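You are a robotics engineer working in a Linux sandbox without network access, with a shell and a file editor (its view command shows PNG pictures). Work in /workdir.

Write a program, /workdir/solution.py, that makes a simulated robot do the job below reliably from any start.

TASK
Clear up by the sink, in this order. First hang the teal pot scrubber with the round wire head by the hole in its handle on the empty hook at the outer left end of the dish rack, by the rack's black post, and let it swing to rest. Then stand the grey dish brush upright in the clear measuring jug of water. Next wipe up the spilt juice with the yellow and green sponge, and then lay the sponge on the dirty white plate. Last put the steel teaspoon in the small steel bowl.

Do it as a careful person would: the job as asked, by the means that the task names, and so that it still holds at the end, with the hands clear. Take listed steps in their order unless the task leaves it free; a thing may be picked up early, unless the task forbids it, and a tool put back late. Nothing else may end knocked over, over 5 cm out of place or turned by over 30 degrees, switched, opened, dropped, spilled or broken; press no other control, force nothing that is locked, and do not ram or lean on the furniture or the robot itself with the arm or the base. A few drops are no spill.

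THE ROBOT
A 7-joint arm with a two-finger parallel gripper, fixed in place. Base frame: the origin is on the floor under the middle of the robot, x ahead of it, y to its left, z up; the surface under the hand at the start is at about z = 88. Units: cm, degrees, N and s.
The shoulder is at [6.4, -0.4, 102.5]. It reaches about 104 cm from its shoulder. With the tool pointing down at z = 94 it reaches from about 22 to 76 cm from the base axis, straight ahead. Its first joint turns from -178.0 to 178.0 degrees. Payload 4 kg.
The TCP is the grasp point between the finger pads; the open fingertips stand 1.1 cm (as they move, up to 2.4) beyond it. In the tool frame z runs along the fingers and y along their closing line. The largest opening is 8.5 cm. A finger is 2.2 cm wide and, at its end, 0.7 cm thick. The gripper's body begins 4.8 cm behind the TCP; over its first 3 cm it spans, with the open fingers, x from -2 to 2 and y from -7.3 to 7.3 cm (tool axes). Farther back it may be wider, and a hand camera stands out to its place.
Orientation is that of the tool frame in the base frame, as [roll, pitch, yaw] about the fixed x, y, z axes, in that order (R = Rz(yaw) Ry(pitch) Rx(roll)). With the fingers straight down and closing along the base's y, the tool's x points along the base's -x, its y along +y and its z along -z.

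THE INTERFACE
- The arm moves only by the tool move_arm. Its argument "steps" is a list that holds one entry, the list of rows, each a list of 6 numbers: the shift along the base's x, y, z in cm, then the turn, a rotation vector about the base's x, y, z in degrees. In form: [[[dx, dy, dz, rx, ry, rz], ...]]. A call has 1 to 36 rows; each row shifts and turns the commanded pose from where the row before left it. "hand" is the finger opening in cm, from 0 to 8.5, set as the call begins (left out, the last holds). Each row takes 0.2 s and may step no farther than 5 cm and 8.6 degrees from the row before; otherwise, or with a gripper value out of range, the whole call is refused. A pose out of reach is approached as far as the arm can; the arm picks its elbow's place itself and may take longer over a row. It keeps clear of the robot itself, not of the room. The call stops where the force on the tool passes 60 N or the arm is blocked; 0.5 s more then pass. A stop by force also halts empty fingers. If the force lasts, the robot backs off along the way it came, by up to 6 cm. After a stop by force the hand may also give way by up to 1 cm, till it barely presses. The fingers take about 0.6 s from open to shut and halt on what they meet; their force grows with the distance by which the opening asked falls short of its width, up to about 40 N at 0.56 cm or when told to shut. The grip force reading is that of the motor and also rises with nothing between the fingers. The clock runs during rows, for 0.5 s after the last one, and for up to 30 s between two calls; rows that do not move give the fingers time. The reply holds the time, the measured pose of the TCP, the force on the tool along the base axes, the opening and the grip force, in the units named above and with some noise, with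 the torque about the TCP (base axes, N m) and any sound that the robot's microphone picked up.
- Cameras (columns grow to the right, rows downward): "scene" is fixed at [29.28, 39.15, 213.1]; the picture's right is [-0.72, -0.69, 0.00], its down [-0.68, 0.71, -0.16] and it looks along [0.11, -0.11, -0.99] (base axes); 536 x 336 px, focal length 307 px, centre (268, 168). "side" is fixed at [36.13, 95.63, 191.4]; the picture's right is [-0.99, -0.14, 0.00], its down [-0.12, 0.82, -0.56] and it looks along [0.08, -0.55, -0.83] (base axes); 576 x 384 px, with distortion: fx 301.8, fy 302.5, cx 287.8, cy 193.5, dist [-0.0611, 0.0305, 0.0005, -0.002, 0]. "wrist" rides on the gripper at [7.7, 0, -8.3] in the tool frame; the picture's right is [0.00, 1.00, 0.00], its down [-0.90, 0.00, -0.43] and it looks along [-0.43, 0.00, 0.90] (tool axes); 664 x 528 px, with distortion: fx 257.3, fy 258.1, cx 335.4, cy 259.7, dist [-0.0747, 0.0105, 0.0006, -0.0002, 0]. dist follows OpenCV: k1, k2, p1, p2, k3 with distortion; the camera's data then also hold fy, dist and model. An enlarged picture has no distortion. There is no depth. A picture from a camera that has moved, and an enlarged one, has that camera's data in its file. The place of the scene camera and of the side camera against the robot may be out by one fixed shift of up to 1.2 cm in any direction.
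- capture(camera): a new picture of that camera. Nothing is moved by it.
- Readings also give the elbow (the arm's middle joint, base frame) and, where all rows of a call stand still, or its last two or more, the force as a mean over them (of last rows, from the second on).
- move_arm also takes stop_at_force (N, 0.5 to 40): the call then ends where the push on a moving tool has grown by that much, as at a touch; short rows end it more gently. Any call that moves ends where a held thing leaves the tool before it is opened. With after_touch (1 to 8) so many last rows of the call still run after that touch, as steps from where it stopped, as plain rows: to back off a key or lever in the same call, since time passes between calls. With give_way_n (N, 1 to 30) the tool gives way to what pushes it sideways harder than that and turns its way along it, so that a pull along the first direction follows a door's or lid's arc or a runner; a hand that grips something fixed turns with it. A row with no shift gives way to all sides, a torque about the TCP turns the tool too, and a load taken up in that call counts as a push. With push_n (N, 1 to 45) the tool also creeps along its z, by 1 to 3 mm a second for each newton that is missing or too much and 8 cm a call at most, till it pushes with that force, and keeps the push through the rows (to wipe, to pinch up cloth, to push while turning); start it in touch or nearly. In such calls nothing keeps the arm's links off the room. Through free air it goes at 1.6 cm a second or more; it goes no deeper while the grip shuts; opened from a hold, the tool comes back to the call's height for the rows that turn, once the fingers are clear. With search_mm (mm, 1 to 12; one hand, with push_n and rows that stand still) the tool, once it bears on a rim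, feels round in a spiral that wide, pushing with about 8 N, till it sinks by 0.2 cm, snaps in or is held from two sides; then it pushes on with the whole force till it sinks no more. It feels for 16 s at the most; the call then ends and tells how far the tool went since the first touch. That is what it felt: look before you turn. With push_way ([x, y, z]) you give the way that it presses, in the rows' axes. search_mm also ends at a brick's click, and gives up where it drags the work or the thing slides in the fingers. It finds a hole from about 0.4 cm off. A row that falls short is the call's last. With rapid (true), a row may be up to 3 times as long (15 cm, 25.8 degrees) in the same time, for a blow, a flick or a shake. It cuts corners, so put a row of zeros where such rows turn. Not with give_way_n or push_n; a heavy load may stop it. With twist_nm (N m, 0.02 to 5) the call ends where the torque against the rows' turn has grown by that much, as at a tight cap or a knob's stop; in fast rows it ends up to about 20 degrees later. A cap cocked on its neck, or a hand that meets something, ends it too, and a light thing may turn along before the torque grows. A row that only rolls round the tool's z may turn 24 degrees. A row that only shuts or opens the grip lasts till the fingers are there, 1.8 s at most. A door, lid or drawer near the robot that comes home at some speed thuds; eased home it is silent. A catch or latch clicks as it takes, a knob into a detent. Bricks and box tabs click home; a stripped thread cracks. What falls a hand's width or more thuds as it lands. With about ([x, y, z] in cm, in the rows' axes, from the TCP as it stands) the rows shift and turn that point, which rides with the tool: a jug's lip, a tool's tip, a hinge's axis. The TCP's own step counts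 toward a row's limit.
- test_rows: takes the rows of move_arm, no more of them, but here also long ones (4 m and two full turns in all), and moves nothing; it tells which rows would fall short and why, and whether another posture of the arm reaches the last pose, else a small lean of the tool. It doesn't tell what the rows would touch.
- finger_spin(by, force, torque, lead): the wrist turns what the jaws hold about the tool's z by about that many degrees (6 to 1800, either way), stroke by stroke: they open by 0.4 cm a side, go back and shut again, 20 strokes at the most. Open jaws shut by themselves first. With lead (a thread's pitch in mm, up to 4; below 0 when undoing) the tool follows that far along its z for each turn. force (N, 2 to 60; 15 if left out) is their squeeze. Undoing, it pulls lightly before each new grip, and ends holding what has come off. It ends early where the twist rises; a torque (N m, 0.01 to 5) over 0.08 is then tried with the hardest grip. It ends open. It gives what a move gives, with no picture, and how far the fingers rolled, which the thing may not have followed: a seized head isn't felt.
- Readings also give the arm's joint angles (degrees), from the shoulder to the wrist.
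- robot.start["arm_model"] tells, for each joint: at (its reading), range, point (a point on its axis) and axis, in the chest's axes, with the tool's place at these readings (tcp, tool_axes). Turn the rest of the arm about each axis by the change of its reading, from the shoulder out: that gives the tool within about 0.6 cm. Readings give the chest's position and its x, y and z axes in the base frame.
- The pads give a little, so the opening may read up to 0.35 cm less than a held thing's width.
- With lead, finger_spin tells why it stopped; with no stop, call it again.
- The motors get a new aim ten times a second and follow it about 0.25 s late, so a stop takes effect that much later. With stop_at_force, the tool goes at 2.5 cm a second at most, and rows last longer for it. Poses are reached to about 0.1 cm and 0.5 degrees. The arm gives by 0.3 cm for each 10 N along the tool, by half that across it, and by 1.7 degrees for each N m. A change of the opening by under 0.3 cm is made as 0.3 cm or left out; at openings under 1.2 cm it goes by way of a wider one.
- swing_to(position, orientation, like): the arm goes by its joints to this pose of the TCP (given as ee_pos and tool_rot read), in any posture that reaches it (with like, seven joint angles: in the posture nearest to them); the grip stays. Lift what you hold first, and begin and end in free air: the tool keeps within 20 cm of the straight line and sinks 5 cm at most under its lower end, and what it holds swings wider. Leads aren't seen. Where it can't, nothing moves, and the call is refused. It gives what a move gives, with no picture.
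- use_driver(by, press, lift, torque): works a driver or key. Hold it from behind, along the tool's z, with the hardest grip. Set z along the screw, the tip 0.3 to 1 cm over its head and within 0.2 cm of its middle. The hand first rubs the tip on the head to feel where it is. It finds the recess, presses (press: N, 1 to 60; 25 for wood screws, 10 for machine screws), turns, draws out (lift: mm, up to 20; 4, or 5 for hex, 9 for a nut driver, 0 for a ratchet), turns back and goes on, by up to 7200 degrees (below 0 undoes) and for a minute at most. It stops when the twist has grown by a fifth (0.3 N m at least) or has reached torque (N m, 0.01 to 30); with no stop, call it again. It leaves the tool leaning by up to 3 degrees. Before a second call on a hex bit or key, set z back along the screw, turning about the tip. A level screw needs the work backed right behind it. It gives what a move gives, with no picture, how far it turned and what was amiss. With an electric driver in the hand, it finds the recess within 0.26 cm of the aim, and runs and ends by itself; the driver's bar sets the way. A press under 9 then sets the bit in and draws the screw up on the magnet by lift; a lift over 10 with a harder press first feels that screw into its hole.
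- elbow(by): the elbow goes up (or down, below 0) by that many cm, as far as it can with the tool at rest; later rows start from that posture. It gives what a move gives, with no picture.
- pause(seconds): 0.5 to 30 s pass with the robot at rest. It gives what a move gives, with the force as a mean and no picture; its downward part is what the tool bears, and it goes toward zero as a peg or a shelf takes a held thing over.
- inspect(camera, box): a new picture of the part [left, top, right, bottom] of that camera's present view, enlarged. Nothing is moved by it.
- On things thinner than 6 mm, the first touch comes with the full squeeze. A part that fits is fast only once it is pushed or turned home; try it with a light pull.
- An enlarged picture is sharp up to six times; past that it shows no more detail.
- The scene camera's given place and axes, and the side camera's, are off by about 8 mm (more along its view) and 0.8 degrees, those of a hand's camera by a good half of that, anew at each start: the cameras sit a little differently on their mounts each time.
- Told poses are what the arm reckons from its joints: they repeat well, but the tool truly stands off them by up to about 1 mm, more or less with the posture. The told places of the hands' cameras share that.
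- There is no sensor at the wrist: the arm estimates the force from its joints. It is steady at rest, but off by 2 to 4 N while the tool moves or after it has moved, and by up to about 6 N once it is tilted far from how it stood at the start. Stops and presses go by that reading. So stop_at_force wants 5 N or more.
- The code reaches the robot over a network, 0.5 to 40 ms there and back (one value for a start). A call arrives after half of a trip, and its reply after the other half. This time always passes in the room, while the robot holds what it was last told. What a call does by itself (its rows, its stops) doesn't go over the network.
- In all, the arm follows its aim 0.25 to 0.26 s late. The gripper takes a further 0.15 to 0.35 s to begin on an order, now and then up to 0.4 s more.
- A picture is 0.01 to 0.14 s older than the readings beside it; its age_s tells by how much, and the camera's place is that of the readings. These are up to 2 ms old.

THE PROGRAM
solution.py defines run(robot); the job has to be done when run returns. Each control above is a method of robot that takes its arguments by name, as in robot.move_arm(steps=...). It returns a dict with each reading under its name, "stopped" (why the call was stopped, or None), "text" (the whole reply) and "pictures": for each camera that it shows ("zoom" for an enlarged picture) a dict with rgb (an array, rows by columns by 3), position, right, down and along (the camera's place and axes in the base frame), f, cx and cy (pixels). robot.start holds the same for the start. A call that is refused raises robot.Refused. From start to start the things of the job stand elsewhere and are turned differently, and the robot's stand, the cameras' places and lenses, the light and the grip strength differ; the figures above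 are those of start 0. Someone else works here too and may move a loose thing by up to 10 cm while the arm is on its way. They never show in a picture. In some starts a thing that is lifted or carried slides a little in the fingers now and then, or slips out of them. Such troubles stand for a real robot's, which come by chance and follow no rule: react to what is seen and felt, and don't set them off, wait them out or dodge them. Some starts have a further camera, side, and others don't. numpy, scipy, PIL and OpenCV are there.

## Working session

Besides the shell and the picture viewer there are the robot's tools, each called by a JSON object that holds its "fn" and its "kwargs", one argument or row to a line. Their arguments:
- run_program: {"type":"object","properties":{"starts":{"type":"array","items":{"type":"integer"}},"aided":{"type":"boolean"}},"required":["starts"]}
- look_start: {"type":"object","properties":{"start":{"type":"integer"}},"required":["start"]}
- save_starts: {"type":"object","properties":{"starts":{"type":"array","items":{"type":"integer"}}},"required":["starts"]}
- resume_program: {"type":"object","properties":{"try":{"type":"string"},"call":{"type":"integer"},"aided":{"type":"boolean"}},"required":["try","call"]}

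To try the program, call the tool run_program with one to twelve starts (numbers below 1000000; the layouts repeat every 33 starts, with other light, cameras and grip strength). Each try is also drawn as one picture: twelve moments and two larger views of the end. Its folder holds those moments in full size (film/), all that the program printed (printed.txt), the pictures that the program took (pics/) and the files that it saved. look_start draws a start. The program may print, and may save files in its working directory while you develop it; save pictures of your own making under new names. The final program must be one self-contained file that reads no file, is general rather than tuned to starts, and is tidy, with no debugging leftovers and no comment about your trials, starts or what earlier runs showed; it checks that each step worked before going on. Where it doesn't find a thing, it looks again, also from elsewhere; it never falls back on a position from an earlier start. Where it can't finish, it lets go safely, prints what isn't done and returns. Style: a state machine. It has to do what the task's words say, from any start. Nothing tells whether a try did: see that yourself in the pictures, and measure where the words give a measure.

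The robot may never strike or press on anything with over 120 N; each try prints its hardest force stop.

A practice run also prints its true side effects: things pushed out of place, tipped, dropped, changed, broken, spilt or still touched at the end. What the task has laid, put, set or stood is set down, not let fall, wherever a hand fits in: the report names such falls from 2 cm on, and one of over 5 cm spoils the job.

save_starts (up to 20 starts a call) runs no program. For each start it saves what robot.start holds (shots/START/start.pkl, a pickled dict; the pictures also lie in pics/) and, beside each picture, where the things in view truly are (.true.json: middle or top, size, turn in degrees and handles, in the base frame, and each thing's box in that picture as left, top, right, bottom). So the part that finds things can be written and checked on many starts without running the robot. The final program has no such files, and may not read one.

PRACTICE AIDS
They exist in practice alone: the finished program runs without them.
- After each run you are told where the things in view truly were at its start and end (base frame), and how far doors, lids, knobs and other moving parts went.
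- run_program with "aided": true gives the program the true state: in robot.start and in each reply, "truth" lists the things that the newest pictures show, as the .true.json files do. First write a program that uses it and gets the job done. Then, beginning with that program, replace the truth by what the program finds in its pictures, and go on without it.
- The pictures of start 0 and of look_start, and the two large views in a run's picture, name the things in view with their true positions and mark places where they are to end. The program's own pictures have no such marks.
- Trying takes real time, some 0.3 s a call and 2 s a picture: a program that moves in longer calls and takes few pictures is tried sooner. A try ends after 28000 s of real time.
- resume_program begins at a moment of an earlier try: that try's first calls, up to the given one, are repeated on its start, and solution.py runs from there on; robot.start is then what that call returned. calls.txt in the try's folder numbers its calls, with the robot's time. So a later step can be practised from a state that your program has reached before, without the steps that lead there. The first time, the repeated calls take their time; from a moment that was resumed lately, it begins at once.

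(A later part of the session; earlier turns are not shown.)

```bash
cd /workdir; cat src/35_pictures.py src/38_looks.py; cat dev/header.py
```

```text
# ---------------------------------------------------------------- pictures

TONE = np.array([(1 / 3, 1, -0.5), (1 / 3, 0, 1), (1 / 3, -1, -0.5)], np.float32)


class Colour(Enum):
    """The mean and the tolerance of brightness, warmth and greenness, as logarithms against the counter."""
    BARE = (-0.15, 0, 0), (0.7, 0.1, 0.06)
    TEAL = (-0.25, -0.55, 0.18), (0.9, 0.3, 0.14)
    GREY = (-0.35, -0.14, -0.02), (0.7, 0.085, 0.06)
    GREEN = (-0.87, -0.23, 0.36), (0.9, 0.25, 0.2)
    WHITE = (0.15, -0.09, -0.01), (0.45, 0.08, 0.06)
    WATER = (-0.25, -0.08, 0.01), (0.6, 0.08, 0.06)
    STEEL = (-1.05, 0.02, 0), (0.75, 0.2, 0.08)
    BLACK = (-1.6, -0.05, 0), (0.7, 0.3, 0.15)
    JUICE = (-0.2, 0.4, 0.03), (0.7, 0.24, 0.08)
    DISTINCT = "whatever is lighter or darker than its surroundings"
    GLINTING = "whatever has fine edges that run every way, as the reflections in a spoon's bowl"


def slopes(image):
    """The squares and the product of a picture's slopes along its rows and columns."""
    image = cv2.GaussianBlur(image, (0, 0), 0.8)
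    du, dv = cv2.Sobel(image, -1, 1, 0), cv2.Sobel(image, -1, 0, 1)
    return (du * du).sum(axis=2), (dv * dv).sum(axis=2), (du * dv).sum(axis=2)


def edge_field(image):
    """The direction of the edge at each pixel, as the cosine and sine of its double; 0 where there is no edge."""
    uu, vv, uv = slopes(image)
    strength = uu + vv
    grain = 6 * np.percentile(strength, 35) + 0.1
    sharp = np.dstack([vv - uu, -2 * uv]) / (cv2.dilate(strength, np.ones((3, 3))) + grain)[..., None]
    return (0.6 * sharp + 1.1 * cv2.GaussianBlur(sharp, (0, 0), 2.0)).astype(np.float32)


def doubled(directions):
    u, v = directions[..., 0], directions[..., 1]
    return np.stack([u * u - v * v, 2 * u * v], axis=-1) / (u * u + v * v + 1e-12)[..., None]


def line(corners, step=0.5):
    """An outline along a polyline: rows of a point, a direction and, for a rod, its radius (a fourth column)."""
    rows = along(corners, step)
    middles, directions = (rows[1:] + rows[:-1]) / 2, unit(np.diff(rows[:, :3], axis=0))
    if rows.shape[1] == 3:
        return np.column_stack([middles, directions, np.zeros(len(middles))])
    return np.vstack([np.column_stack([middles[:, :3], directions, side * middles[:, 3]]) for side in (1, -1)])


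def ring(radius, z, x=0.0, count=48):
    points = circle(radius, z, count, x)
    return line([*points, points[0]], np.inf)


def mirrored(rows):
    """Points or an outline, together with their image across the plane y = 0."""
    return np.vstack([rows, rows * (1, -1, 1, 1, -1, 1, 1)[:rows.shape[1]]])


@dataclass(frozen=True, eq=False)
class Look:
    """How a thing shows in a picture: outlines that all have to be there, and points of known colours."""
    outlines: list
    colours: list = ()
    flat: bool = True       # its outlines tell little when they are seen edge-on
    odds: float = 1.0
    crowded: float = 0.0    # the share of its score that it keeps where the counter round it is not bare

    @property
    def middle(self):
        return np.vstack(self.outlines)[:, :3].mean(axis=0)

    @property
    def reach(self):
        return np.linalg.norm(np.vstack(self.outlines)[:, :3] - self.middle, axis=1).max()

    @property
    def alone(self):
        """The look without the counter round it."""
        return replace(self, colours=[pair for pair in self.colours if pair[0] is not Colour.BARE])

    def moved(self, frame):
        outlines = [np.hstack([carry(frame, rows[:, :3]), rows[:, 3:6] @ frame[:3, :3].T, rows[:, 6:]])
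                    for rows in self.outlines]
        return replace(self, outlines=outlines, colours=[(colour, carry(frame, at)) for colour, at in self.colours])

    def score(self, fits, shares):
        """One score, up to about 1, from how well each outline fits and each colour is met."""
        edges = np.prod([np.clip(fit, 0, 1.2) + 0.05 for fit in fits], axis=0) ** (1 / len(fits))
        own, around = (np.prod([0.2 + 0.8 * share for (colour, _), share in zip(self.colours, shares)
                                if (colour is Colour.BARE) == bare], axis=0) for bare in (False, True))
        return self.odds * edges * own * np.maximum(around, self.crowded)


class Picture:
    """A picture of the hand's camera, with the camera's true frame and a mask of what the hand hides."""

    def __init__(self, data, mounting, scale=1.0):
        told = pose(data["position"], np.column_stack([data["right"], data["down"], data["along"]]))
        self.tool = told @ inverse(CAMERA)
        self.frame = self.tool @ mounting
        self.place = self.frame[:3, 3]
        self.focal = scale * np.array([data["f"], data.get("fy", data["f"])])
        self.centre = scale * (np.array([data["cx"], data["cy"]]) + 0.5) - 0.5
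        self.distortion = data.get("dist", np.zeros(5))
        rgb = cv2.resize(np.asarray(data["rgb"], np.float32), None, fx=scale, fy=scale, interpolation=cv2.INTER_AREA)
        self.light = np.log(rgb + 16)
        self.clear = np.ones(rgb.shape[:2], np.float32)
        self.glare = (rgb.max(axis=2) > 248).astype(np.float32)
        self.tone, self.worktop, self.layers = None, None, {}

    @cached_property
    def edges(self):
        return edge_field(self.light)

    def layer(self, colour):
        """How like this colour each pixel is, from 0 to 1."""
        if colour not in self.layers:
            self.layers[colour] = self.likeness(colour, self.focal[0] / (self.place[2] - COUNTER)).astype(np.float32)
        return self.layers[colour]

    def likeness(self, colour, pixels_per_cm):
        if colour is Colour.DISTINCT:
            level, reach = np.clip(180 + 60 * self.tone[..., 0], 0, 255), int(np.clip(3 * pixels_per_cm, 5, 100))
            contrast = (level - cv2.medianBlur(level.astype(np.uint8), 2 * reach + 1)) ** 2
            return contrast / (contrast + 80)
        if colour is Colour.GLINTING:
            uu, vv, uv = (cv2.GaussianBlur(part, (0, 0), 0.35 * pixels_per_cm) for part in slopes(self.light))
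            across = uu + vv - np.hypot(uu - vv, 2 * uv)
            return across / (across + 0.27)
        mean, tolerance = np.array(colour.value, np.float32)
        return 1 / (1 + np.sum(((self.tone - mean) / tolerance) ** 2, axis=2) ** 2)

    def project(self, points):
        local = (points - self.place) @ self.frame[:3, :3]
        x, y = np.clip(np.moveaxis(local[..., :2] / np.maximum(local[..., 2:], 1e-3), -1, 0), -2.5, 2.5)
        k1, k2, p1, p2, k3 = self.distortion
        r = x * x + y * y
        grown = 1 + r * (k1 + r * (k2 + r * k3)) + 2 * (p1 * y + p2 * x)
        return (np.stack([x * grown + p2 * r, y * grown + p1 * r], axis=-1) * self.focal + self.centre).astype("f")

    @staticmethod
    def sample(layer, pixels):
        return cv2.remap(layer, pixels, None, cv2.INTER_LINEAR)

    def like(self, colour, points, pixels):
        """How like this colour the points are. Where the counter glares or has ended, nothing is seen to lie on it."""
        values = self.sample(self.layer(colour), pixels)
        if colour is Colour.BARE and self.worktop:
            values = np.maximum(values, 0.9 * np.maximum(self.sample(self.glare, pixels), self.worktop.gap(points) > 0))
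        return values

    def hide(self, points):
        """Masks what lies behind the hull of these points."""
        cv2.fillConvexPoly(self.clear, cv2.convexHull(self.project(points).astype(np.int32)), 0.0)

    def mean(self, values, pixels):
        """For each row, the mean of the values that are in view; low where few are."""
        clear = self.sample(self.clear, pixels)
        return np.sum(0.92 * clear * values + 0.02, axis=1) / np.sum(0.92 * clear + 0.08, axis=1)

    def fit(self, frames, outline):
        """For each frame, how well edges run along an outline."""
        points, directions = carry(frames, outline[:, :3]), outline[:, 3:6] @ np.swapaxes(frames[:, :3, :3], 1, 2)
        if outline[:, 6].any():
            points = points + outline[:, 6:] * unit(np.cross(directions, points - self.place))
        pixels = self.project(points)
        wanted = doubled(self.project(points + 0.05 * directions) - pixels)
        return self.mean(np.sum(self.sample(self.edges, pixels) * wanted, axis=-1), pixels)

    def share(self, frames, colour, points):
        """For each frame, how well its points have this colour."""
        points = carry(frames, points)
        pixels = self.project(points)
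        return self.mean(self.like(colour, points, pixels), pixels)

    def in_view(self, frames, look):
        """For each frame, how fully a look shows: 1 where most of it is in view and it is not seen edge-on."""
        clear = self.sample(self.clear, self.project(carry(frames, np.vstack(look.outlines)[::3, :3]))).mean(axis=1)
        facing = np.sum(frames[:, :3, 2] * unit(carry(frames, look.middle) - self.place), axis=1) if look.flat else 1
        return np.minimum(clear / 0.7, 1) * np.minimum(facing ** 2 / 0.3, 1)

    def rate(self, frames, look):
        """How well a thing at each of these frames fits the picture."""
        score = look.score([self.fit(frames, outline) for outline in look.outlines],
                           [self.share(frames, colour, points) for colour, points in look.colours])
        return score * self.in_view(frames, look)


def rating(look, pictures, power=3):
    """A function that rates frames by all the pictures; with a high power, the best of them counts most."""
    return lambda frames: np.linalg.norm([picture.rate(frames, look) for picture in pictures], power, axis=0)


def best(fits):
    """Of pairs of a frame and its score, the one that scores most."""
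    return max(fits, key=lambda fit: fit[1])


class Plan:
    """A square of the counter as the pictures show it, in cells along the base's axes."""

    def __init__(self, pictures, middle, half, cell=0.5):
        self.pictures, self.cell = pictures, cell
        x, y = np.meshgrid(*(np.arange(-half, half, cell) + centre for centre in middle[:2]))
        self.points = np.dstack([x, y, np.full_like(x, COUNTER)])

    def merged(self, height, read, unseen):
        """The mean over the pictures of what read takes from each, on a level at this height."""
        total, weight = 0.01 * unseen, 0.01
        for picture in self.pictures:
            pixels = picture.project(self.points + height * Z)
            clear = cv2.erode(picture.sample(picture.clear, pixels), np.ones((3, 3)))
            total, weight = total + clear * read(picture, pixels), weight + clear
        return (total / weight).astype(np.float32)

    def layer(self, colour, height=0.0, unseen=0.4):
        return self.merged(height, lambda picture, pixels: picture.like(colour, self.points, pixels), unseen)

    def edges(self, height):
        return self.merged(height, lambda picture, pixels: np.moveaxis(
            edge_field(picture.sample(picture.light, pixels)), 2, 0), 0.0)

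    def gather(self, layer, points, weights=itertools.repeat(1)):
        """For each cell, the weighted mean of a layer over these points about it."""
        cells = np.rint(points[:, :2] / self.cell).astype(int)
        margin = np.abs(cells).max()
        windows = sliding_window_view(np.pad(layer, margin, mode="edge"), layer.shape)
        return sum(float(weight) * windows[y, x] for (x, y), weight in zip(cells + margin, weights)) / len(cells)

    def trace(self, edges, outline):
        """For each cell, how well the edges run along an outline about it."""
        points = outline[:, :3] + outline[:, 6:] * np.cross(Z, outline[:, 3:6])
        return sum(self.gather(part, points, wanted) for part, wanted in zip(edges, doubled(outline[:, 3:5]).T))

    def likely(self, look, yaws, count, allowed=None):
        """The frames on the counter, or on its allowed cells, at which a look fits best, roughly and well apart."""
        edges = [self.edges(np.median(outline[:, 2])) for outline in look.outlines]
        layers = [self.layer(colour, points[:, 2].mean()) for colour, points in look.colours]
        scores, frames = [], []
        for turned in (look.moved(turn(Z, yaw)) for yaw in yaws):
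            scores.append(look.score([0.1 + self.trace(*pair) for pair in zip(edges, turned.outlines)],
                                     [self.gather(layer, pair[1]) for layer, pair in zip(layers, turned.colours)]))
            if allowed is not None:
                scores[-1] *= np.maximum(2 * self.gather(allowed, np.vstack(turned.outlines)[::5]) - 1, 0)
        scores = np.array(scores)
        for _ in range(count):
            index, row, column = np.unravel_index(np.argmax(scores), scores.shape)
            frames.append(pose(self.points[row, column]) @ turn(Z, yaws[index]))
            alike = np.abs(wrap(np.array(yaws) - yaws[index])) < 25
            scores[alike, max(row - 6, 0):row + 7, max(column - 6, 0):column + 7] = -1
        return frames

    def read(self, layer, points):
        """The values of a layer, with or without levels upward from the counter, at the cells of these points."""
        cells = (points - self.points[0, 0])[..., ::-1][..., -layer.ndim:] / self.cell
        return ndimage.map_coordinates(layer, np.moveaxis(cells, -1, 0), order=1, mode="nearest")


# ---------------------------------------------------------------- how the things look

def beside(corners):
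    """Points of bare counter on either side of a thing."""
    points = np.insert(along(corners, 1.5), 2, 0, axis=1)
    return (Colour.BARE, points), (Colour.BARE, points * (1, -1, 1))


def lying(look, tail, head, surround):
    """The looks of a thing on the counter: as it should lie, and rolled over about the line from tail to head."""
    over = look.moved(pose(tail) @ turn(unit(np.subtract(head, tail)), 180) @ inverse(pose(tail)))
    return [replace(side, colours=[*side.colours, *beside(surround)], odds=odds)
            for side, odds in ((look, 1), (over, 0.85))]


def spoon_bowl(size, z):
    return circle(size, z, 24) * (2.3, 1.45, 1) + (4.8, 0, 0)


PADS = Look([mirrored(np.vstack([
    line([(1.06, 4.88, 0.84), (1.06, 4.33, 0.84)], 0.15), line([(0.66, 4.28, 1.09), (-0.78, 4.28, 1.09)], 0.25),
    line([(-1.08, 4.28, 0.8), (-1.08, 4.28, -2.63)], 0.3),
    line([(1.06, 4.98, 0.7), (1.06, 4.98, -2.63), (1.06, 4.45, -2.63), (1.06, 4.45, 0.7)], 0.25)]))], flat=False)
FOOT, POST = line([(0, 0, 1.7, 1.05), (20, 0, 1.7, 1.05)], 0.8), line([(21.9, 0, 5, 0.9), (21.9, 0, 15, 0.9)], 0.8)
RACK = Look([FOOT, POST], [(Colour.BLACK, along([(0, 0, 2), (21, 0, 2)], 1.5)),
                           (Colour.BLACK, along([(21.9, 0, 4), (21.9, 0, 15)], 1))], flat=False)
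SINK_BY_RACK = Look(
    [FOOT, line([(-28.2, -53, 0), (-28.2, -18, 0)], 2), line([(-27, -17, 0), (6, -17, 0)], 2)],
    [RACK.colours[0], (Colour.STEEL, lattice(range(-25, 10, 8), range(-50, -19, 10), (0,))),
     (Colour.BARE, along([(-33, -50, 0), (-33, -12, 0), (-15, -12, 0)], 4)),
     (Colour.BARE, lattice(range(-40, -15, 6), range(-4, 10, 6), (0,)))], flat=False)
HOOK = Look([line(np.insert(HOOK_WIRE[part], 3, 0.14, axis=1), step)
             for part, step in (([0, 1], 0.15), ([1, 2, 3], 0.2), ([3, 4], 0.5))], flat=False)
SCRUBBER_LOOK = Look(
    [mirrored(line([(-0.6, 1.1, 0.4), (10, 1.37, 0.4), (13.5, 0.78, 0.4), (16, 0.78, 0.4)], 0.8)),
     np.vstack([line([(-1.15, -0.7, 0.4), (-1.15, 0.7, 0.4)], 0.3), ring(0.65, 0.6, 0, 12), ring(3.3, 1.2, 19.3, 8)])],
    [(Colour.TEAL, mirrored(along([(1.2, 0.6, 0.6), (10, 0.8, 0.6), (14.5, 0.3, 0.6)], 1.5)))], crowded=0.6)
BRUSH_LOOK = Look(
    [*np.split(line([(-11.3, 0, 0.7, 1.05), (-7, 0, 1.3, 1.2), (-4, 0, 1.75, 1.15), (2, 0, 2.6, 0.85),
                     (6.5, 0, 3.1, 0.85)], 0.9), 2),
     np.vstack([ring(1.05, 0.7, -11.45, 12)[3:9], ring(0.4, 0.9, -11.4, 6), ring(2, 3, 10, 18)[np.r_[-6:6]]])],
    [(Colour.GREY, mirrored(along([(-10, 0.5, 1), (-4, 0.5, 1.8), (7, 0.25, 3)], 1.5)))], crowded=0.55)
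SPOON_LOOK = Look(
    [*np.split(mirrored(line([(-6.95, 0, 0.2), (-6.6, 0.42, 0.2), (-4, 0.45, 0.2), (-2, 0.37, 0.66), (0, 0.25, 1.08),
                              (1.7, 0.18, 1.34)], 0.6)), 2), line(spoon_bowl(1, 1.05)[np.r_[-1:24]], np.inf)],
    [(Colour.DISTINCT, along([(-6.3, 0, 0.1), (-4, 0, 0.27), (-2, 0, 0.62), (1.7, 0, 1.3)], 0.7)),
     (Colour.GLINTING, spoon_bowl(0.65, 0.8)[::2])], crowded=0.6)
SPOUT_AND_HANDLE = mirrored(np.vstack([line([(-5.6, 2.3, 14.5), (-7.1, 0.2, 14.5)], 0.3),
                                       line([(6.6, 1, 14), (9.2, 1, 13.5)], 0.6)]))
WATER = (Colour.WATER, circle(3.5, 5, 12))
LOOKS = {
    SCRUBBER: lying(SCRUBBER_LOOK, (0, 0, 0.4), (19.3, 0, 1.55), [(-2.5, 0), (-2, 2.5), (14, 2.5)]),
    BRUSH: lying(BRUSH_LOOK, (-11.7, 0, 0.8), (10, 0, 2.2),
                 [(-14, 0), (-12.5, 1.9), (-9, 2.2), (-6, 2.8), (6, 3.2)]),
    SPOON: lying(SPOON_LOOK, (-7, 0, 0.65), (7, 0, 0.65), [(-8, 0), (-7, 1.3), (1, 1.5), (5, 2.6), (8.5, 0)]),
    SPONGE: [Look([mirrored(line([(-4.2, 3.15, 3.1), (4.2, 3.15, 3.1)], 0.7)),
                   np.vstack([line([(x, -2.7, 3.1), (x, 2.7, 3.1)], 0.7) for x in (-4.65, 4.65)])],
                  [(Colour.GREEN, lattice((-3.9, -1.3, 1.3, 3.9), (-2.4, 0, 2.4), (3.2,)))])],
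    JUG: [Look([ring(5.85, 14.5)], [WATER], odds=0.6),
          Look([ring(5.85, 14.5)[np.r_[-20:20]], SPOUT_AND_HANDLE], [WATER])],
    PLATE: [Look([ring(10, 2)], [(Colour.WHITE, circle(8, 1.5, 16))])],
    BEAKER: [Look([ring(4, 16, count=32)], [(Colour.GREY, circle(2.8, 16, 12))])],
    BOWL: [Look([ring(7.45, 5.3, count=32), ring(6.7, 5.3, count=32)], [(Colour.STEEL, circle(5, 5.3, 16))])]}
YAWS = {SPONGE: range(0, 180, 10), JUG: [0], PLATE: [0], BEAKER: [0], BOWL: [0]}
ENOUGH = {SCRUBBER: 0.25, BRUSH: 0.25, SPONGE: 0.4, SPOON: 0.18, JUG: 0.42, PLATE: 0.35, BOWL: 0.35}
PLAIN = {SCRUBBER: 0.3, BRUSH: 0.3, SPONGE: 0.45, SPOON: 0.33, JUG: 0.55, PLATE: 0.42, BEAKER: 0.5, BOWL: 0.52}
AT_REST = {BRUSH: 0.22, SPONGE: 0.4, SPOON: 0.28}
PLAY = {SCRUBBER: (0.5, 0.08, 0.2, 1, 4, 1), BRUSH: (0.7, 0.1, 0.3, 5, 20, 2)}
"""Clears up by the sink: hangs the pot scrubber, stands the dish brush in the jug, wipes up the juice,
lays the sponge on the plate and puts the teaspoon in the steel bowl.

Everything is found by fitting outlines and colours to pictures of the hand's camera. Lengths are in cm,
angles in degrees and frames are 4 x 4 matrices in the robot's base frame, unless something else is said.
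"""
```

```bash
cd /workdir; cat src/10_geometry.py src/20_arm.py; cat dev/trace_run.py
```

```text
import itertools
from dataclasses import dataclass, replace
from enum import Enum, auto
from functools import cached_property

import cv2
import numpy as np
from numpy.lib.stride_tricks import sliding_window_view
from scipy import ndimage, optimize
from scipy.spatial.distance import cdist
from scipy.spatial.transform import Rotation

COUNTER = 88.0
X, Y, Z = np.eye(3)


class Trouble(Exception):
    """A step did not work; the state machine decides how to go on."""


# ---------------------------------------------------------------- geometry

def unit(v):
    v = np.asarray(v, float)
    return v / np.maximum(np.linalg.norm(v, axis=-1, keepdims=True), 1e-9)


def pose(position=(0, 0, 0), axes=np.eye(3)):
    frame = np.eye(4)
    frame[:3, :3], frame[:3, 3] = axes, position
    return frame


def turn(axis, degrees):
    return pose(axes=Rotation.from_rotvec(np.asarray(axis, float) * degrees, degrees=True).as_matrix())


def shift(x=0.0, y=0.0, z=0.0):
    return pose((x, y, z))


def inverse(frame):
    return np.linalg.inv(frame)


def carry(frame, points):
    """The points of a frame (or of a stack of frames) in the outer axes."""
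    points = np.asarray(points, float)
    if points.ndim == 1:
        return frame[..., :3, :3] @ points + frame[..., :3, 3]
    return points @ np.swapaxes(frame[..., :3, :3], -1, -2) + frame[..., None, :3, 3]


def heading(v):
    return float(np.degrees(np.arctan2(v[1], v[0])))


def wrap(degrees):
    return (degrees + 180) % 360 - 180


def between(a, b, share):
    """The frame so far along the straight way from a to b."""
    swing = Rotation.from_matrix(b[:3, :3] @ a[:3, :3].T).as_rotvec()
    return pose(a[:3, 3] + share * (b[:3, 3] - a[:3, 3]),
                Rotation.from_rotvec(share * swing).as_matrix() @ a[:3, :3])


def apart(a, b):
    """Distance (cm) and angle (degrees) between two frames."""
    angle = Rotation.from_matrix(b[:3, :3] @ a[:3, :3].T).magnitude()
    return float(np.linalg.norm(b[:3, 3] - a[:3, 3])), float(np.degrees(angle))


def along(corners, step, weights=1.0):
    """The corners of a polyline, with points between them at most a step apart."""
    corners = np.asarray(corners, float)
    pieces = [np.linspace(a, b, int(np.linalg.norm((b - a) * weights) / step) + 1, endpoint=False)
              for a, b in zip(corners, corners[1:])]
    return np.vstack([*pieces, corners[-1]])


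def circle(radius, z=0.0, count=60, x=0.0):
    angle = np.arange(count) * 2 * np.pi / count
    return np.column_stack([x + radius * np.cos(angle), radius * np.sin(angle), np.full(count, z)])


def lattice(*ranges):
    return np.array(list(itertools.product(*ranges)), float)


def moves(rows):
    """A stack of frames from rows of a shift and a rotation vector."""
    frames = np.tile(np.eye(4), (len(rows), 1, 1))
    frames[:, :3, 3], frames[:, :3, :3] = rows[:, :3], Rotation.from_rotvec(rows[:, 3:], degrees=True).as_matrix()
    return frames


def refine(score, frame, spread, pivot=(0, 0, 0), count=120, rounds=10):
    """The best frame near this one and its score, found by narrowing a cloud of moves about a pivot."""
    random, middle, scatter = np.random.default_rng(0), np.zeros(6), np.diag(spread)
    best, most = frame, -np.inf
    for _ in range(rounds):
        rows = np.vstack([middle, middle + random.normal(size=(count, len(scatter))) @ scatter])
        frames = frame @ pose(pivot) @ moves(rows) @ inverse(pose(pivot))
        scores = score(frames)
        good = np.argsort(-scores)[:12]
        if scores[good[0]] > most:
            best, most = frames[good[0]], float(scores[good[0]])
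        middle, scatter = rows[good].mean(axis=0), (rows[good] - middle) / np.sqrt(len(good))
    return best, most


# ---------------------------------------------------------------- the arm and its surroundings

DOWN = pose(axes=np.diag([1.0, -1.0, -1.0]))
CAMERA = pose((7.7, 0, -8.3), np.column_stack([(0, 1, 0), (-0.9028, 0, -0.4301), (-0.4301, 0, 0.9028)]))
WIDE_OPEN = 8.5
PAD_BALLS = 6
LEVER = np.array([2, 2, 1.5, 1.5, 0.8, 1.0, 0.4])


def fingertip(opening):
    """How far the fingertips stand beyond the TCP at this opening."""
    return min(2.4, np.sqrt(5.715 ** 2 - (opening / 2 - 0.49) ** 2) - 3.2)


def pad_corners(opening):
    return lattice((-1.1, 1.1), (-opening / 2 - 0.7, opening / 2 + 0.7), (fingertip(opening),))


def hand_balls(opening):
    """Balls (x, y, z, radius) in the tool frame that cover the hand; the pads come first."""
    half, tip = opening / 2, fingertip(opening)
    paired = [(0.5, half + 0.4, tip - 0.7, 0.7), (-0.5, half + 0.4, tip - 0.7, 0.7),
              (0, half + 0.6, tip - 2.4, 1.2), (0, half + 1.5, tip - 4.8, 1.7),
              (0, 4.4 + 0.12 * opening, -6.8, 2.0), (5.3, 2.6, -16, 2.6)]
    single = [(0, 0, -7.5, 3.4), (0, 0, -11.5, 4.2), (0, 0, -16, 4.3), (0, 0, -21, 4.3), (0, 0, -26, 5.5),
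              (0, 0, -31, 6.5), (8.2, 0, -9.4, 2.2), (5, 0, -9.5, 1.8)]
    return np.array([(x, side * y, z, r) for x, y, z, r in paired for side in (1, -1)] + single)


class Kinematics:
    """The arm's joints, in radians; every method takes a stack of postures or poses."""

    def __init__(self, start):
        model = start["arm_model"]
        chest = pose(start["chest position"], np.array(start["chest axes"]).T)
        self.zero = np.radians(model["at"])
        self.low, self.high = (np.radians(model["range"]) + np.radians([5, -5])).T
        self.points = carry(chest, model["point"])
        self.axes = unit(np.array(model["axis"]) @ chest[:3, :3].T)
        self.tool = tool_pose(start)
        self.shoulder = self.points[1]
        self.upper, self.fore, self.hand = np.linalg.norm(
            np.diff([*self.points[[1, 3, 5]], self.tool[:3, 3]], axis=0), axis=1)

    def forward(self, postures):
        """The tool's frames, and a point and the axis of each joint."""
        count = len(postures)
        moved = np.tile(np.eye(4), (count, 1, 1))
        points, axes = np.empty((2, count, 7, 3))
        for joint, (point, axis) in enumerate(zip(self.points, self.axes)):
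            points[:, joint], axes[:, joint] = carry(moved, point), moved[:, :3, :3] @ axis
            angle = (postures[:, joint] - self.zero[joint])[:, None, None]
            cross = np.cross(np.eye(3), axis)
            step = np.tile(np.eye(4), (count, 1, 1))
            step[:, :3, :3] += np.sin(angle) * cross + (1 - np.cos(angle)) * (cross @ cross)
            step[:, :3, 3] = point - step[:, :3, :3] @ point
            moved = moved @ step
        return moved @ self.tool, points, axes

    def track(self, frames, postures, rounds=25):
        """The postures near the given ones that reach the frames, and which of them do."""
        for _ in range(rounds):
            tools, points, axes = self.forward(postures)
            swing = Rotation.from_matrix(frames[:, :3, :3] @ np.swapaxes(tools[:, :3, :3], 1, 2)).as_rotvec()
            miss = np.hstack([(frames[:, :3, 3] - tools[:, :3, 3]) / 30, swing])
            reached = np.abs(miss).max(axis=1) < 2e-3
            if reached.all():
                break
            rates = np.concatenate([np.cross(axes, tools[:, None, :3, 3] - points) / 30, axes], axis=2)
            pull = np.linalg.solve(np.swapaxes(rates, 1, 2) @ rates + 1e-3 * np.eye(6), miss[..., None])
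            step = (rates @ pull)[..., 0]
            step /= np.maximum(1, np.abs(step).max(axis=1, keepdims=True) / 0.3)
            postures = np.clip(postures + step, self.low, self.high)
        return postures, reached

    def solve(self, frames, bend):
        """Postures with the elbow up and the wrist bent to the given side (1 or -1)."""
        reach = frames[:, :3, 3] - self.hand * frames[:, :3, 2] - self.shoulder
        span = np.clip(np.linalg.norm(reach, axis=1), 25, self.upper + self.fore - 0.2)
        postures = np.zeros((len(frames), 7))
        postures[:, 0] = np.arctan2(reach[:, 1], reach[:, 0])
        postures[:, 1] = (np.arctan2(np.hypot(reach[:, 0], reach[:, 1]), reach[:, 2])
                          - np.arccos((self.upper ** 2 + span ** 2 - self.fore ** 2) / (2 * self.upper * span)))
        postures[:, 3] = np.arccos((span ** 2 - self.upper ** 2 - self.fore ** 2) / (2 * self.upper * self.fore))

        def angle(axis, a, b):
            return np.arctan2(np.sum(axis * np.cross(a, b), axis=1), np.sum(a * b, axis=1))

        tools, _, axes = self.forward(postures)
        hinge = bend * unit(np.cross(tools[:, :3, 2], frames[:, :3, 2]))
        postures[:, 4] = angle(axes[:, 4], axes[:, 5], hinge)
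        postures[:, 5] = angle(hinge, tools[:, :3, 2], frames[:, :3, 2])
        tools, _, axes = self.forward(postures)
        postures[:, 6] = angle(axes[:, 6], tools[:, :3, 0], frames[:, :3, 0])
        return self.track(frames, np.clip(postures, self.low, self.high))


def beyond(a, b):
    """The distance from a corner's inside, given the distances beyond its two faces."""
    return np.sqrt(np.maximum(a, 0) ** 2 + np.maximum(b, 0) ** 2)


@dataclass
class Block:
    """An upright prism with rounded corners, or only its wall."""
    frame: np.ndarray
    half: tuple
    radius: float
    bottom: float
    top: float
    hollow: bool = False

    def gap(self, points):
        (cos, sin), x, y = self.frame[:2, 0], points[..., 0] - self.frame[0, 3], points[..., 1] - self.frame[1, 3]
        side = beyond(np.abs(cos * x + sin * y) - self.half[0], np.abs(cos * y - sin * x) - self.half[1]) - self.radius
        if self.hollow:
            side = np.abs(side)
        return beyond(side, np.maximum(self.bottom - points[..., 2], points[..., 2] - self.top))


def box(frame, xs, ys, zs):
    middle = frame @ shift(np.mean(xs), np.mean(ys))
    return Block(middle, (np.ptp(xs) / 2, np.ptp(ys) / 2), 0.0, *zs)


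@dataclass
class Balls:
    balls: np.ndarray

    def gap(self, points):
        gaps = cdist(self.balls[:, :3], points.reshape(-1, 3)) - self.balls[:, 3:]
        return gaps.min(axis=0).reshape(points.shape[:-1])


@dataclass
class Several:
    parts: tuple

    def gap(self, points):
        return np.min([part.gap(points) for part in self.parts], axis=0)


class Planner:
    """Finds postures and paths that keep the arm, and what it holds, off the obstacles."""

    def __init__(self, kinematics):
        self.kinematics = kinematics
        self.obstacles = {"counter": box(pose(), (-300, 300), (-300, 300), (0, COUNTER)),
                          "mast": Block(shift(-3, 18), (0, 0), 3.0, 0, 150),
                          "mast head": Block(shift(0, 17), (5, 5), 2.0, 150, 160)}
        self.random = np.random.default_rng(0)
        self.risk = None

    def clearance(self, postures, opening, load=(), touching=()):
        """The least gap of each posture. Pads and load may come up to what is named in touching."""
        tools, joints, _ = self.kinematics.forward(postures)
        balls = np.vstack([np.reshape(load, (-1, 4)), hand_balls(opening)])
        points = carry(tools, balls[:, :3])
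        shoulder, elbow, wrist = joints[:, 1:2], joints[:, 3:4], joints[:, 5:6]
        share = np.clip(np.sum((points - shoulder) * (elbow - shoulder), axis=2) / self.kinematics.upper ** 2, 0, 1)
        own = np.linalg.norm(points - shoulder - share[..., None] * (elbow - shoulder), axis=2) - 6.5
        column = Block(pose(self.kinematics.points[0]), (0, 0), 6.0, 0, self.kinematics.shoulder[2])
        least = (np.minimum(own, column.gap(points)) - balls[:, 3]).min(axis=1)
        links = [elbow + t * (wrist - elbow) for t in (0, 0.3, 0.55, 0.8)] + [shoulder + 0.7 * (elbow - shoulder)]
        points = np.concatenate([points, *links], axis=1)
        radii = np.r_[balls[:, 3], 7.5, 5.5, 4.8, 5.5, 6.0]
        for name, obstacle in self.obstacles.items():
            first = len(load) + PAD_BALLS if name in touching else 0
            least = np.minimum(least, (obstacle.gap(points[:, first:]) - radii[first:]).min(axis=1))
        return least

    def rate(self, ways, near, opening, load=(), touching=()):
        """The first posture and the cost of each way (a row of tool frames); infinite where it is barred."""
        ways = np.asarray(ways)
        firsts, costs = np.zeros((len(ways), 7)), np.full(len(ways), np.inf)
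        for bend in (1, -1):
            first, able = self.kinematics.solve(ways[:, 0], bend)
            alive = np.flatnonzero(able)
            postures, gap, cost = first[alive], np.inf, 0.25 * np.abs(first[alive] - near).max(axis=1)
            for step in range(ways.shape[1]):
                if not len(alive):
                    break
                onward, able = self.kinematics.track(ways[alive, step], postures, 12)
                cost += np.maximum(np.abs(onward - postures).max(axis=1) - 0.9, 0) + self.strain(onward) / 2
                gap = np.minimum(gap, self.clearance(onward, opening, load, touching))
                able &= gap > -0.4
                alive, postures, gap, cost = alive[able], onward[able], gap[able], cost[able]
            cost = cost + 0.15 * np.maximum(3.5 - gap, 0) ** 2
            better = cost < costs[alive]
            firsts[alive[better]], costs[alive[better]] = first[alive[better]], cost[better]
        return firsts, costs

    def strain(self, postures):
        """A cost for nearness to the joints' ends and for an elbow that is swung aside."""
        slack = np.minimum(postures - self.kinematics.low, self.kinematics.high - postures)
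        return np.sum(np.maximum(1 - slack / 0.2, 0) ** 2, axis=1) + 0.3 * postures[:, 2] ** 2

    def path(self, start, goal, opening, load):
        """Postures from start to goal with as wide a margin as can be found: an empty hand goes high, a load low."""
        ends = np.array([start, goal])
        at_ends = self.clearance(ends, opening, load) - 0.4

        def slack(postures):
            """By how much postures keep the margin, which narrows toward a cramped end."""
            away = np.maximum(np.linalg.norm((postures[:, None] - ends) * LEVER, axis=2) - 0.1, 0)
            return self.clearance(postures, opening, load) - np.minimum(margin, (at_ends + margin * away).min(axis=1))

        def advance(a, b):
            """The postures from a toward b, as far as they keep the margin, and whether that is all the way."""
            postures = np.linspace(a, b, int(np.abs(b - a).max() / 0.04) + 2)[1:]
            good = slack(postures) >= 0
            return postures[np.logical_and.accumulate(good)], good.all()

        def toll(postures):
            tools = self.kinematics.forward(postures)[0]
            risk = (self.risk(carry(tools, load[:, :3])).mean(axis=1) if len(load)
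                    else np.maximum(COUNTER + 25 - tools[:, 2, 3], 0) / 30)
            return (0.25 + risk) ** 2 + 3 * np.maximum(0.4 - slack(postures), 0) ** 2 + 0.3 * self.strain(postures)

        def routes():
            if np.linalg.norm((goal - start) * LEVER) < 1.1:
                yield ends
            yield self.ease(self.by_hub(ends, toll), toll)
            route = ends if advance(start, goal)[1] else self.grow(ends, self.scatter(ends, count // 2), advance)
            if route is not None:
                route = self.shorten(route, advance)
                yield self.ease(route, toll)
                yield route

        for margin, count in ((3.0, 200), (2.0, 400), (1.0, 800)):
            for found in routes():
                if slack(along(found, 0.04)).min() > -0.15 * margin:
                    return found[1:]
        raise Trouble("no clear path")

    def by_hub(self, ends, toll):
        """The cheapest of some routes with one corner, at which the tool is already turned as at the end."""
        first, last = self.kinematics.forward(ends)[0]
        places = between(first, last, 0.4)[:3, 3] + self.random.normal(0, 10, (80, 3))
        hubs = self.kinematics.track(np.array([pose(place, last[:3, :3]) for place in places]),
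                                     np.tile(ends[1], (len(places), 1)), 10)[0]
        hubs = np.vstack([hubs, ends.mean(axis=0)])
        legs = np.linspace(hubs[:, None], ends, 8, endpoint=False)
        tolls = np.sqrt(toll(legs.reshape(-1, 7))).reshape(legs.shape[:3]).mean(axis=0)
        best = np.argmin(np.sum(tolls * np.linalg.norm(hubs[:, None] - ends, axis=2), axis=1))
        return [ends[0], hubs[best], ends[1]]

    @staticmethod
    def shorten(route, advance):
        """Cuts the corners of a route, to and fro."""
        for _ in range(4):
            rest, route = along(route, 0.15, LEVER)[::-1], []
            while len(rest) > 1:
                route.append(rest[0])
                rest = rest[next(i for i in range(len(rest) - 1, 0, -1) if i == 1 or advance(rest[0], rest[i])[1]):]
            route.append(rest[0])
        return route

    def ease(self, route, toll):
        """Bends a route so that the toll of its postures, weighed by its steps, comes to the least."""
        corners = along(route, 0.9)
        if len(corners) < 3:
            return corners
        mix = along(np.eye(len(corners)), 0.2)

        def total(inner):
            corners[1:-1] = inner.reshape(-1, 7)
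            postures = mix @ corners
            tolls = toll((postures[:, None] + 0.01 * np.eye(8, 7)).reshape(-1, 7)).reshape(-1, 8)
            here, steps = tolls[:, 7:], np.diff(postures, axis=0, prepend=postures[:1], append=postures[-1:])
            weights = np.convolve(np.sum(steps ** 2, axis=1), (1, 1), "valid")[:, None]
            slopes = weights * (tolls[:, :7] - here) / 0.01
            slopes -= 2 * np.diff(steps * np.convolve(here[:, 0], (1, 1))[:, None], axis=0)
            return np.sum(weights * here), (mix.T @ slopes)[1:-1].ravel()

        limits = list(zip(self.kinematics.low, self.kinematics.high)) * (len(corners) - 2)
        found = optimize.minimize(total, corners[1:-1].flatten(), jac=True, bounds=limits, options={"maxfun": 70})
        corners[1:-1] = found.x.reshape(-1, 7)
        return corners

    def scatter(self, ends, count):
        """Random postures: with the tool drawn back from either end, and between such."""
        tools, random = self.kinematics.forward(ends)[0], self.random
        frames = [shift(*random.normal(0, 6, 3)) @ backed(tools[i % 2], *random.uniform(0, 20, 2))
                  @ turn(random.normal(size=3), 15) for i in range(count)]
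        near = self.kinematics.track(np.array(frames), np.tile(ends, (count // 2, 1)), 10)[0]
        a, b = near[random.integers(count, size=(2, count))]
        spread = random.uniform(0.1, 1, (count, 1)) * (0.7, 0.35, 0.15, 0.6, 0.5, 0.5, 0.6)
        mixed = a + random.random((count, 1)) * (b - a) + random.normal(0, spread)
        return random.permutation(np.vstack([near, np.clip(mixed, self.kinematics.low, self.kinematics.high)]))

    @staticmethod
    def grow(ends, aims, advance):
        """Grows a tree of postures from each end toward the aims, and returns a route once they meet."""
        trees = [[[end]] for end in ends]
        for count, aim in enumerate(aims):
            routes = {}
            for side in (count % 2, 1 - count % 2):
                tips = np.array([route[-1] for route in trees[side]])
                route = trees[side][int(np.argmin(np.linalg.norm((tips - aim) * LEVER, axis=1)))]
                postures, whole = advance(route[-1], aim)
                if not len(postures):
                    break
                aim = postures[-1 if whole else len(postures) * 2 // 3]
                routes[side] = route + [aim]
                trees[side].append(routes[side])
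            else:
                if whole:
                    return routes[0] + routes[1][-2::-1]
        return None


def backed(frames, distance, rise=0.0):
    """Tool frames drawn back along the fingers, and raised."""
    return shift(z=rise) @ frames @ shift(z=-distance)


def tool_pose(reading):
    return pose(reading["ee_pos"], Rotation.from_euler("xyz", reading["tool_rot"], degrees=True).as_matrix())


class Arm:
    """Moves the real arm, keeps its latest readings and knows what it holds."""

    def __init__(self, robot):
        self.robot, self.reading = robot, robot.start
        self.kinematics = Kinematics(robot.start)
        self.planner = Planner(self.kinematics)
        self.held, self.in_hand, self.lost_at = None, pose(), None

    @property
    def tool(self):
        return tool_pose(self.reading)

    @property
    def posture(self):
        return np.radians(self.reading["joint angles"])

    @property
    def opening(self):
        return float(np.clip(self.reading["grip_width"], 0, WIDE_OPEN))

    @property
    def load(self):
        return self.held.balls_in(self.in_hand) if self.held else ()

    def note(self, reading):
        """Keeps a reply, and tells whether the move was stopped."""
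        self.reading = reading
        if self.held and not self.held.is_held(reading):
            name, self.held = self.held.name, None
            self.lost_at = shift(*(self.tool @ self.in_hand)[:2, 3], COUNTER)
            raise Trouble(f"the {name} slipped out of the fingers")
        return bool(reading["stopped"])

    def pause(self, seconds):
        self.note(self.robot.pause(seconds=seconds))

    def fingers(self, opening):
        self.note(self.robot.move_arm(steps=[[[0.0] * 6]], hand=float(opening)))

    def glide(self, *frames, step=2.5, **options):
        """Goes on straight lines through the frames, and tells whether it was stopped on the way."""
        rows, last = [], self.tool
        for frame in frames:
            distance, angle = apart(last, frame)
            count = int(max(distance / step, angle / (2 * step))) + 1
            swing = Rotation.from_matrix(frame[:3, :3] @ last[:3, :3].T).as_rotvec(degrees=True)
            rows += [(np.r_[frame[:3, 3] - last[:3, 3], swing] / count).tolist()] * count
            last = frame
        return any(self.note(self.robot.move_arm(steps=[rows[first:first + 36]], **options))
                   for first in range(0, len(rows), 36))

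    def go(self, *frames, **options):
        """Glides where nothing is to be touched."""
        if self.glide(*frames, **options):
            raise Trouble(f"the arm was stopped: {self.reading['stopped']}")
        if apart(self.tool, frames[-1])[0] > 1.0:
            raise Trouble("the arm fell short of its goal")

    def travel(self, goal):
        """Goes to a posture by a path that clears all known obstacles."""
        for corner in self.planner.path(self.posture, goal, self.opening, self.load):
            start = self.posture
            pieces = int(np.abs(corner - start).max() / np.radians(45)) + 1
            for posture in np.linspace(start, corner, pieces + 1)[1:]:
                self.swing(posture)

    def swing(self, posture):
        frames = self.kinematics.forward(np.linspace(self.posture, posture, 7)[1:])[0]
        try:
            stopped = self.note(self.robot.swing_to(
                position=frames[-1, :3, 3].tolist(), like=np.degrees(posture).tolist(),
                orientation=Rotation.from_matrix(frames[-1, :3, :3]).as_euler("xyz", degrees=True).tolist()))
        except self.robot.Refused:
            stopped = self.glide(*frames)
        if stopped:
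            raise Trouble(f"the arm was stopped: {self.reading['stopped']}")

RESUME = globals().get('RESUME')
def run(robot):
    import time, json, sys
    log, known, now = [], {t['name']: t for t in robot.start.get('truth', [])}, {}
    trail = []
    NAMES = {'plate': 'lunch plate'}
    class Spy:
        Refused = robot.Refused; start = robot.start; calls = 0
        def __getattr__(s, name):
            def call(**k):
                Spy.calls += 1
                try: r = getattr(robot, name)(**k)
                except robot.Refused as e: trail.append(dict(call=Spy.calls, name=name, refused=str(e), like=k.get('like'))); raise
                if 'joint angles' in r: trail.append(dict(call=Spy.calls, name=name, q=list(map(float, r['joint angles'])), like=k.get('like'), f=list(map(float, r['ft_force'])), stopped=r.get('stopped'), opening=float(r['grip_width']), held=job.arm.held and job.arm.held.name))
                if name in ('capture', 'inspect'):
                    now.clear(); now.update({t['name']: t for t in r.get('truth', [])}); known.update(now)
                    f = sys._getframe(2); st = []
                    while f: st.append(f.f_code.co_name); f = f.f_back
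                    a = job.arm
                    log.append(dict(kind='zoom' if name == 'inspect' else 'wrist', stack=st[:5], step=job.step.words if job.left else '', truth=dict(now), known=dict(known), tool=a.tool.tolist(), opening=a.opening, held=a.held and a.held.name, in_hand=a.in_hand.tolist(), clock=r['clock'] if 'clock' in r else a.reading['clock'], places={k.name: None if v is None else v.tolist() for k, v in job.places.items()}, hook=None if job.hook is None else job.hook.tolist()))
                elif r.get('stopped') and 'as much as was asked' not in r['stopped']: say('STOPPED@%d(%s; %s %s q %s f %s)' % (Spy.calls, r['stopped'][:60], np.round(r['ee_pos']), np.round(r['tool_rot']), np.round(r['joint angles']), np.round(r['ft_force'])))
                return r
            return call
    line = []
    def say(t): line.append(t)
    import pickle, io, os
    spy = Spy(); THINGS = {t.name: t for t in LOOKS}
    class P(pickle.Pickler):
        def persistent_id(s, o):
            if o is spy: return 'robot'
            if isinstance(o, type) and globals().get(o.__name__) is o: return 'type' + o.__name__
            if isinstance(o, (Utensil, Vessel)): return o.name
            if isinstance(o, Step): return 'step%d' % STEPS.index(o)
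            if isinstance(o, Picture) and o is not job.sight.lens or getattr(o, '__name__', '') in ('g', 'held', 'badness', 'dropping', 'exp') or o is job.arm.reading or job.clutter and o is job.clutter.distance and o is not None: return 'none'
    class U(pickle.Unpickler):
        def persistent_load(s, i): return spy if i == 'robot' else None if i == 'none' else STEPS[int(i[4:])] if i[:4] == 'step' else globals()[i[4:]] if i[:4] == 'type' else THINGS[i]
    first = State.SURVEY
    if RESUME:
        job, name, known0 = U(__import__('gzip').open('/workdir/runs/%s/state_%d.pkl' % RESUME)).load(); first = State[name.upper()]; job.arm.reading = robot.start; Spy.calls = RESUME[1]; known.update(known0)
        for o in (job, job.sight, job.arm):
            for k in [k for k in vars(o) if hasattr(type(o), k)]: delattr(o, k)
        job.survey = lambda: first
        if job.arm.held: job.planner.risk = job.clutter.risk(tuple(job.planner.obstacles.values()))
    else: job = Job(spy)
    job.sight.lens.light = job.sight.lens.edges = None
    def keep(name):
        if name in ('pick', 'hang', 'stand', 'wipe', 'lay', 'put', 'shift', 'recover', 'check') and not RESUME:
            with __import__('gzip').open('state_%d.pkl' % Spy.calls, 'wb', 1) as f: P(f).dump((job, name, known))
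    if 'EXPERIMENT' in globals(): EXPERIMENT(job, known, say)
    def flush():
        if line: print(' '.join(line)); line.clear()
    for st in State:
        name = st.name.lower()
        if hasattr(job, name):
            def wrap_(f, name=name):
                def g():
                    say('%s@%d' % (name.upper(), Spy.calls)); keep(name)
                    try: return f()
                    except Exception: flush(); raise
                return g
            setattr(job, name, wrap_(getattr(job, name)))
    class Report(list):
        def append(s, x):
            if len(x) == 4:
                if x[2] < 0.3 or x[3][0] > 0.7 or x[1] < 0.5: say('g(%.1f %.2f %.1f)' % (x[1], x[2], x[3][0]))
            elif x[0] == 'resting' or x[1] < 0.4: say('%s%.2f' % (x[0][:4], x[1]))
    globals()['REPORT'] = Report()
    def error(thing, frame):
        t = known.get(NAMES.get(thing.name, thing.name))
        if t is None: return ''
        c = carry(frame, {SCRUBBER: (10.65, 0, 0), JUG: (1.4, 0, 0)}.get(thing, (0, 0, 0)))
        e = np.linalg.norm(c[:2] - t['centre'][:2]); a = wrap(heading(frame[:3, 0]) - t['yaw'] - 90 * (thing is SCRUBBER)) if thing in (SCRUBBER, BRUSH, SPOON, JUG) else 0
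        return '%s!%.1f,%.0f' % (thing.name.split()[-1], e, a) if e > 1.0 or abs(a) > 6 else ''
    for name in ('search', 'locate'):
        def wrap2(f):
            def g(thing, *a):
                frame = f(thing, *a); t = thing.name.split()[-1] + '?' if frame is None else error(thing, frame)
                if t: say(t)
                return frame
            return g
        setattr(job.sight, name, wrap2(getattr(job.sight, name)))
    hold = job.sight.hold
    def held(u, h):
        n = hold(u, h); d, a = apart(inverse(h), inverse(n))
        if d > 0.8 or a > 6: say('slid(%.1f,%.0f)' % (d, a))
        return n
    job.sight.hold = held
    t = time.process_time()
    try: job.run()
    finally:
        b = known.get('dish brush')
        if b: say('tilt %s' % b.get('tilt'))
        say('clock %.0f cpu %.0f' % (job.arm.reading['clock'], time.process_time() - t)); flush(); json.dump(log, open('log2.json', 'w')); json.dump(trail, open('trail.json', 'w'))
```

```bash
cd /workdir; for s in 112 117 123; do echo == $s; cat runs/036_start$s/printed.txt; done; cat dev/v.py; ls runs/036_start123 | head -50
```

```text
== 112
SURVEY@0 FIND_HOOK@11 PICK@21 HANG@35 CHECK@52 PICK@58 STOPPED@72(stopped in row 6: the held thing left the tool; the commande; [52. 37. 97.] [-180.  -52.    0.] q [  60.   30.    1.  107. -100.  -43.   57.] f [ 1. -0. -2.])
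pick: the dish brush slipped out of the fingers
RECOVER@72 PICK@80 STAND@94 slid(0.5,8) CHECK@111 rest0.25 PICK@116 WIPE@126 CHECK@135 LAY@138 CHECK@147 rest0.83 PICK@149 g(1.0 0.25 0.1) PUT@161 g(0.5 0.27 0.4) CHECK@174 rest0.38 PARK@176 tilt 109 clock 318 cpu 40
== 117
SURVEY@0 bowl!1.0,0 FIND_HOOK@12 PICK@22 HANG@36 slid(0.6,7)
hang: the arm fell short of its goal
RECOVER@45 HANG@46 SHIFT@46 FIND_HOOK@56 PICK@69 HANG@84 CHECK@99 PICK@105 slid(2.0,2) STAND@119 slid(0.9,3) CHECK@135 rest0.59 PICK@140 WIPE@150 CHECK@159 LAY@162 CHECK@171 rest0.92 PICK@173 STOPPED@182(stopped in row 5: the held thing left the tool; the commande; [29. 35. 95.] [-180.   15.   15.] q [ 49.  28.  -2.  89.  -9.  75. -32.] f [ 1. -4. -2.])
pick: the teaspoon slipped out of the fingers
RECOVER@182 PICK@188 g(1.0 0.26 0.5) PUT@198 g(0.0 0.07 9.8) CHECK@209 rest0.52 PARK@214 tilt 59 clock 378 cpu 41
== 123
SURVEY@0 FIND_HOOK@12 PICK@22 HANG@36 CHECK@53 PICK@59 slid(1.3,5) STAND@74 CHECK@91 rest0.22 PICK@96 WIPE@108 CHECK@119 LAY@123 CHECK@134 rest0.88 PICK@138 PUT@150 g(0.6 0.24 0.4) CHECK@165 rest0.44 PARK@169 tilt 105 clock 324 cpu 34
# v.py scale cols run:call[-call] ...   pictures by the number of the robot call
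from ds import *
ims=[]
def bycall(run):
    L=entries(run); C=[int(x.split()[0]) for x in open(f'runs/{run}/calls.txt') if x.split()[-1] in('capture','inspect')]
    for l,c in zip(L,C): l['n']=c
    return L
if __name__=='__main__':
  for a in sys.argv[3:]:
    r,c=a.split(':'); run=r if '_' in r else sorted(glob.glob(f'runs/*_start{r}'))[-1][5:]; c=[int(x) for x in c.split('-')]
    for l in bycall(run):
        if c[0]<=l['n']<=c[-1]:
            im=cv2.imread(l['file']); im=cv2.resize(im,None,fx=float(sys.argv[1]),fy=float(sys.argv[1]),interpolation=cv2.INTER_AREA)
            ims.append(label(im,f"{run[9:]}:{l['n']} {'<'.join(x for x in l['stack'][:3] if x not in('g','held'))}"))
  grid(ims,int(sys.argv[2]))
calls.txt
film
film.png
log2.json
pics
printed.txt
solution.py
state_108.pkl
state_119.pkl
state_123.pkl
state_134.pkl
state_138.pkl
state_150.pkl
state_165.pkl
state_22.pkl
state_36.pkl
state_53.pkl
state_59.pkl
state_74.pkl
state_91.pkl
state_96.pkl
trail.json
```

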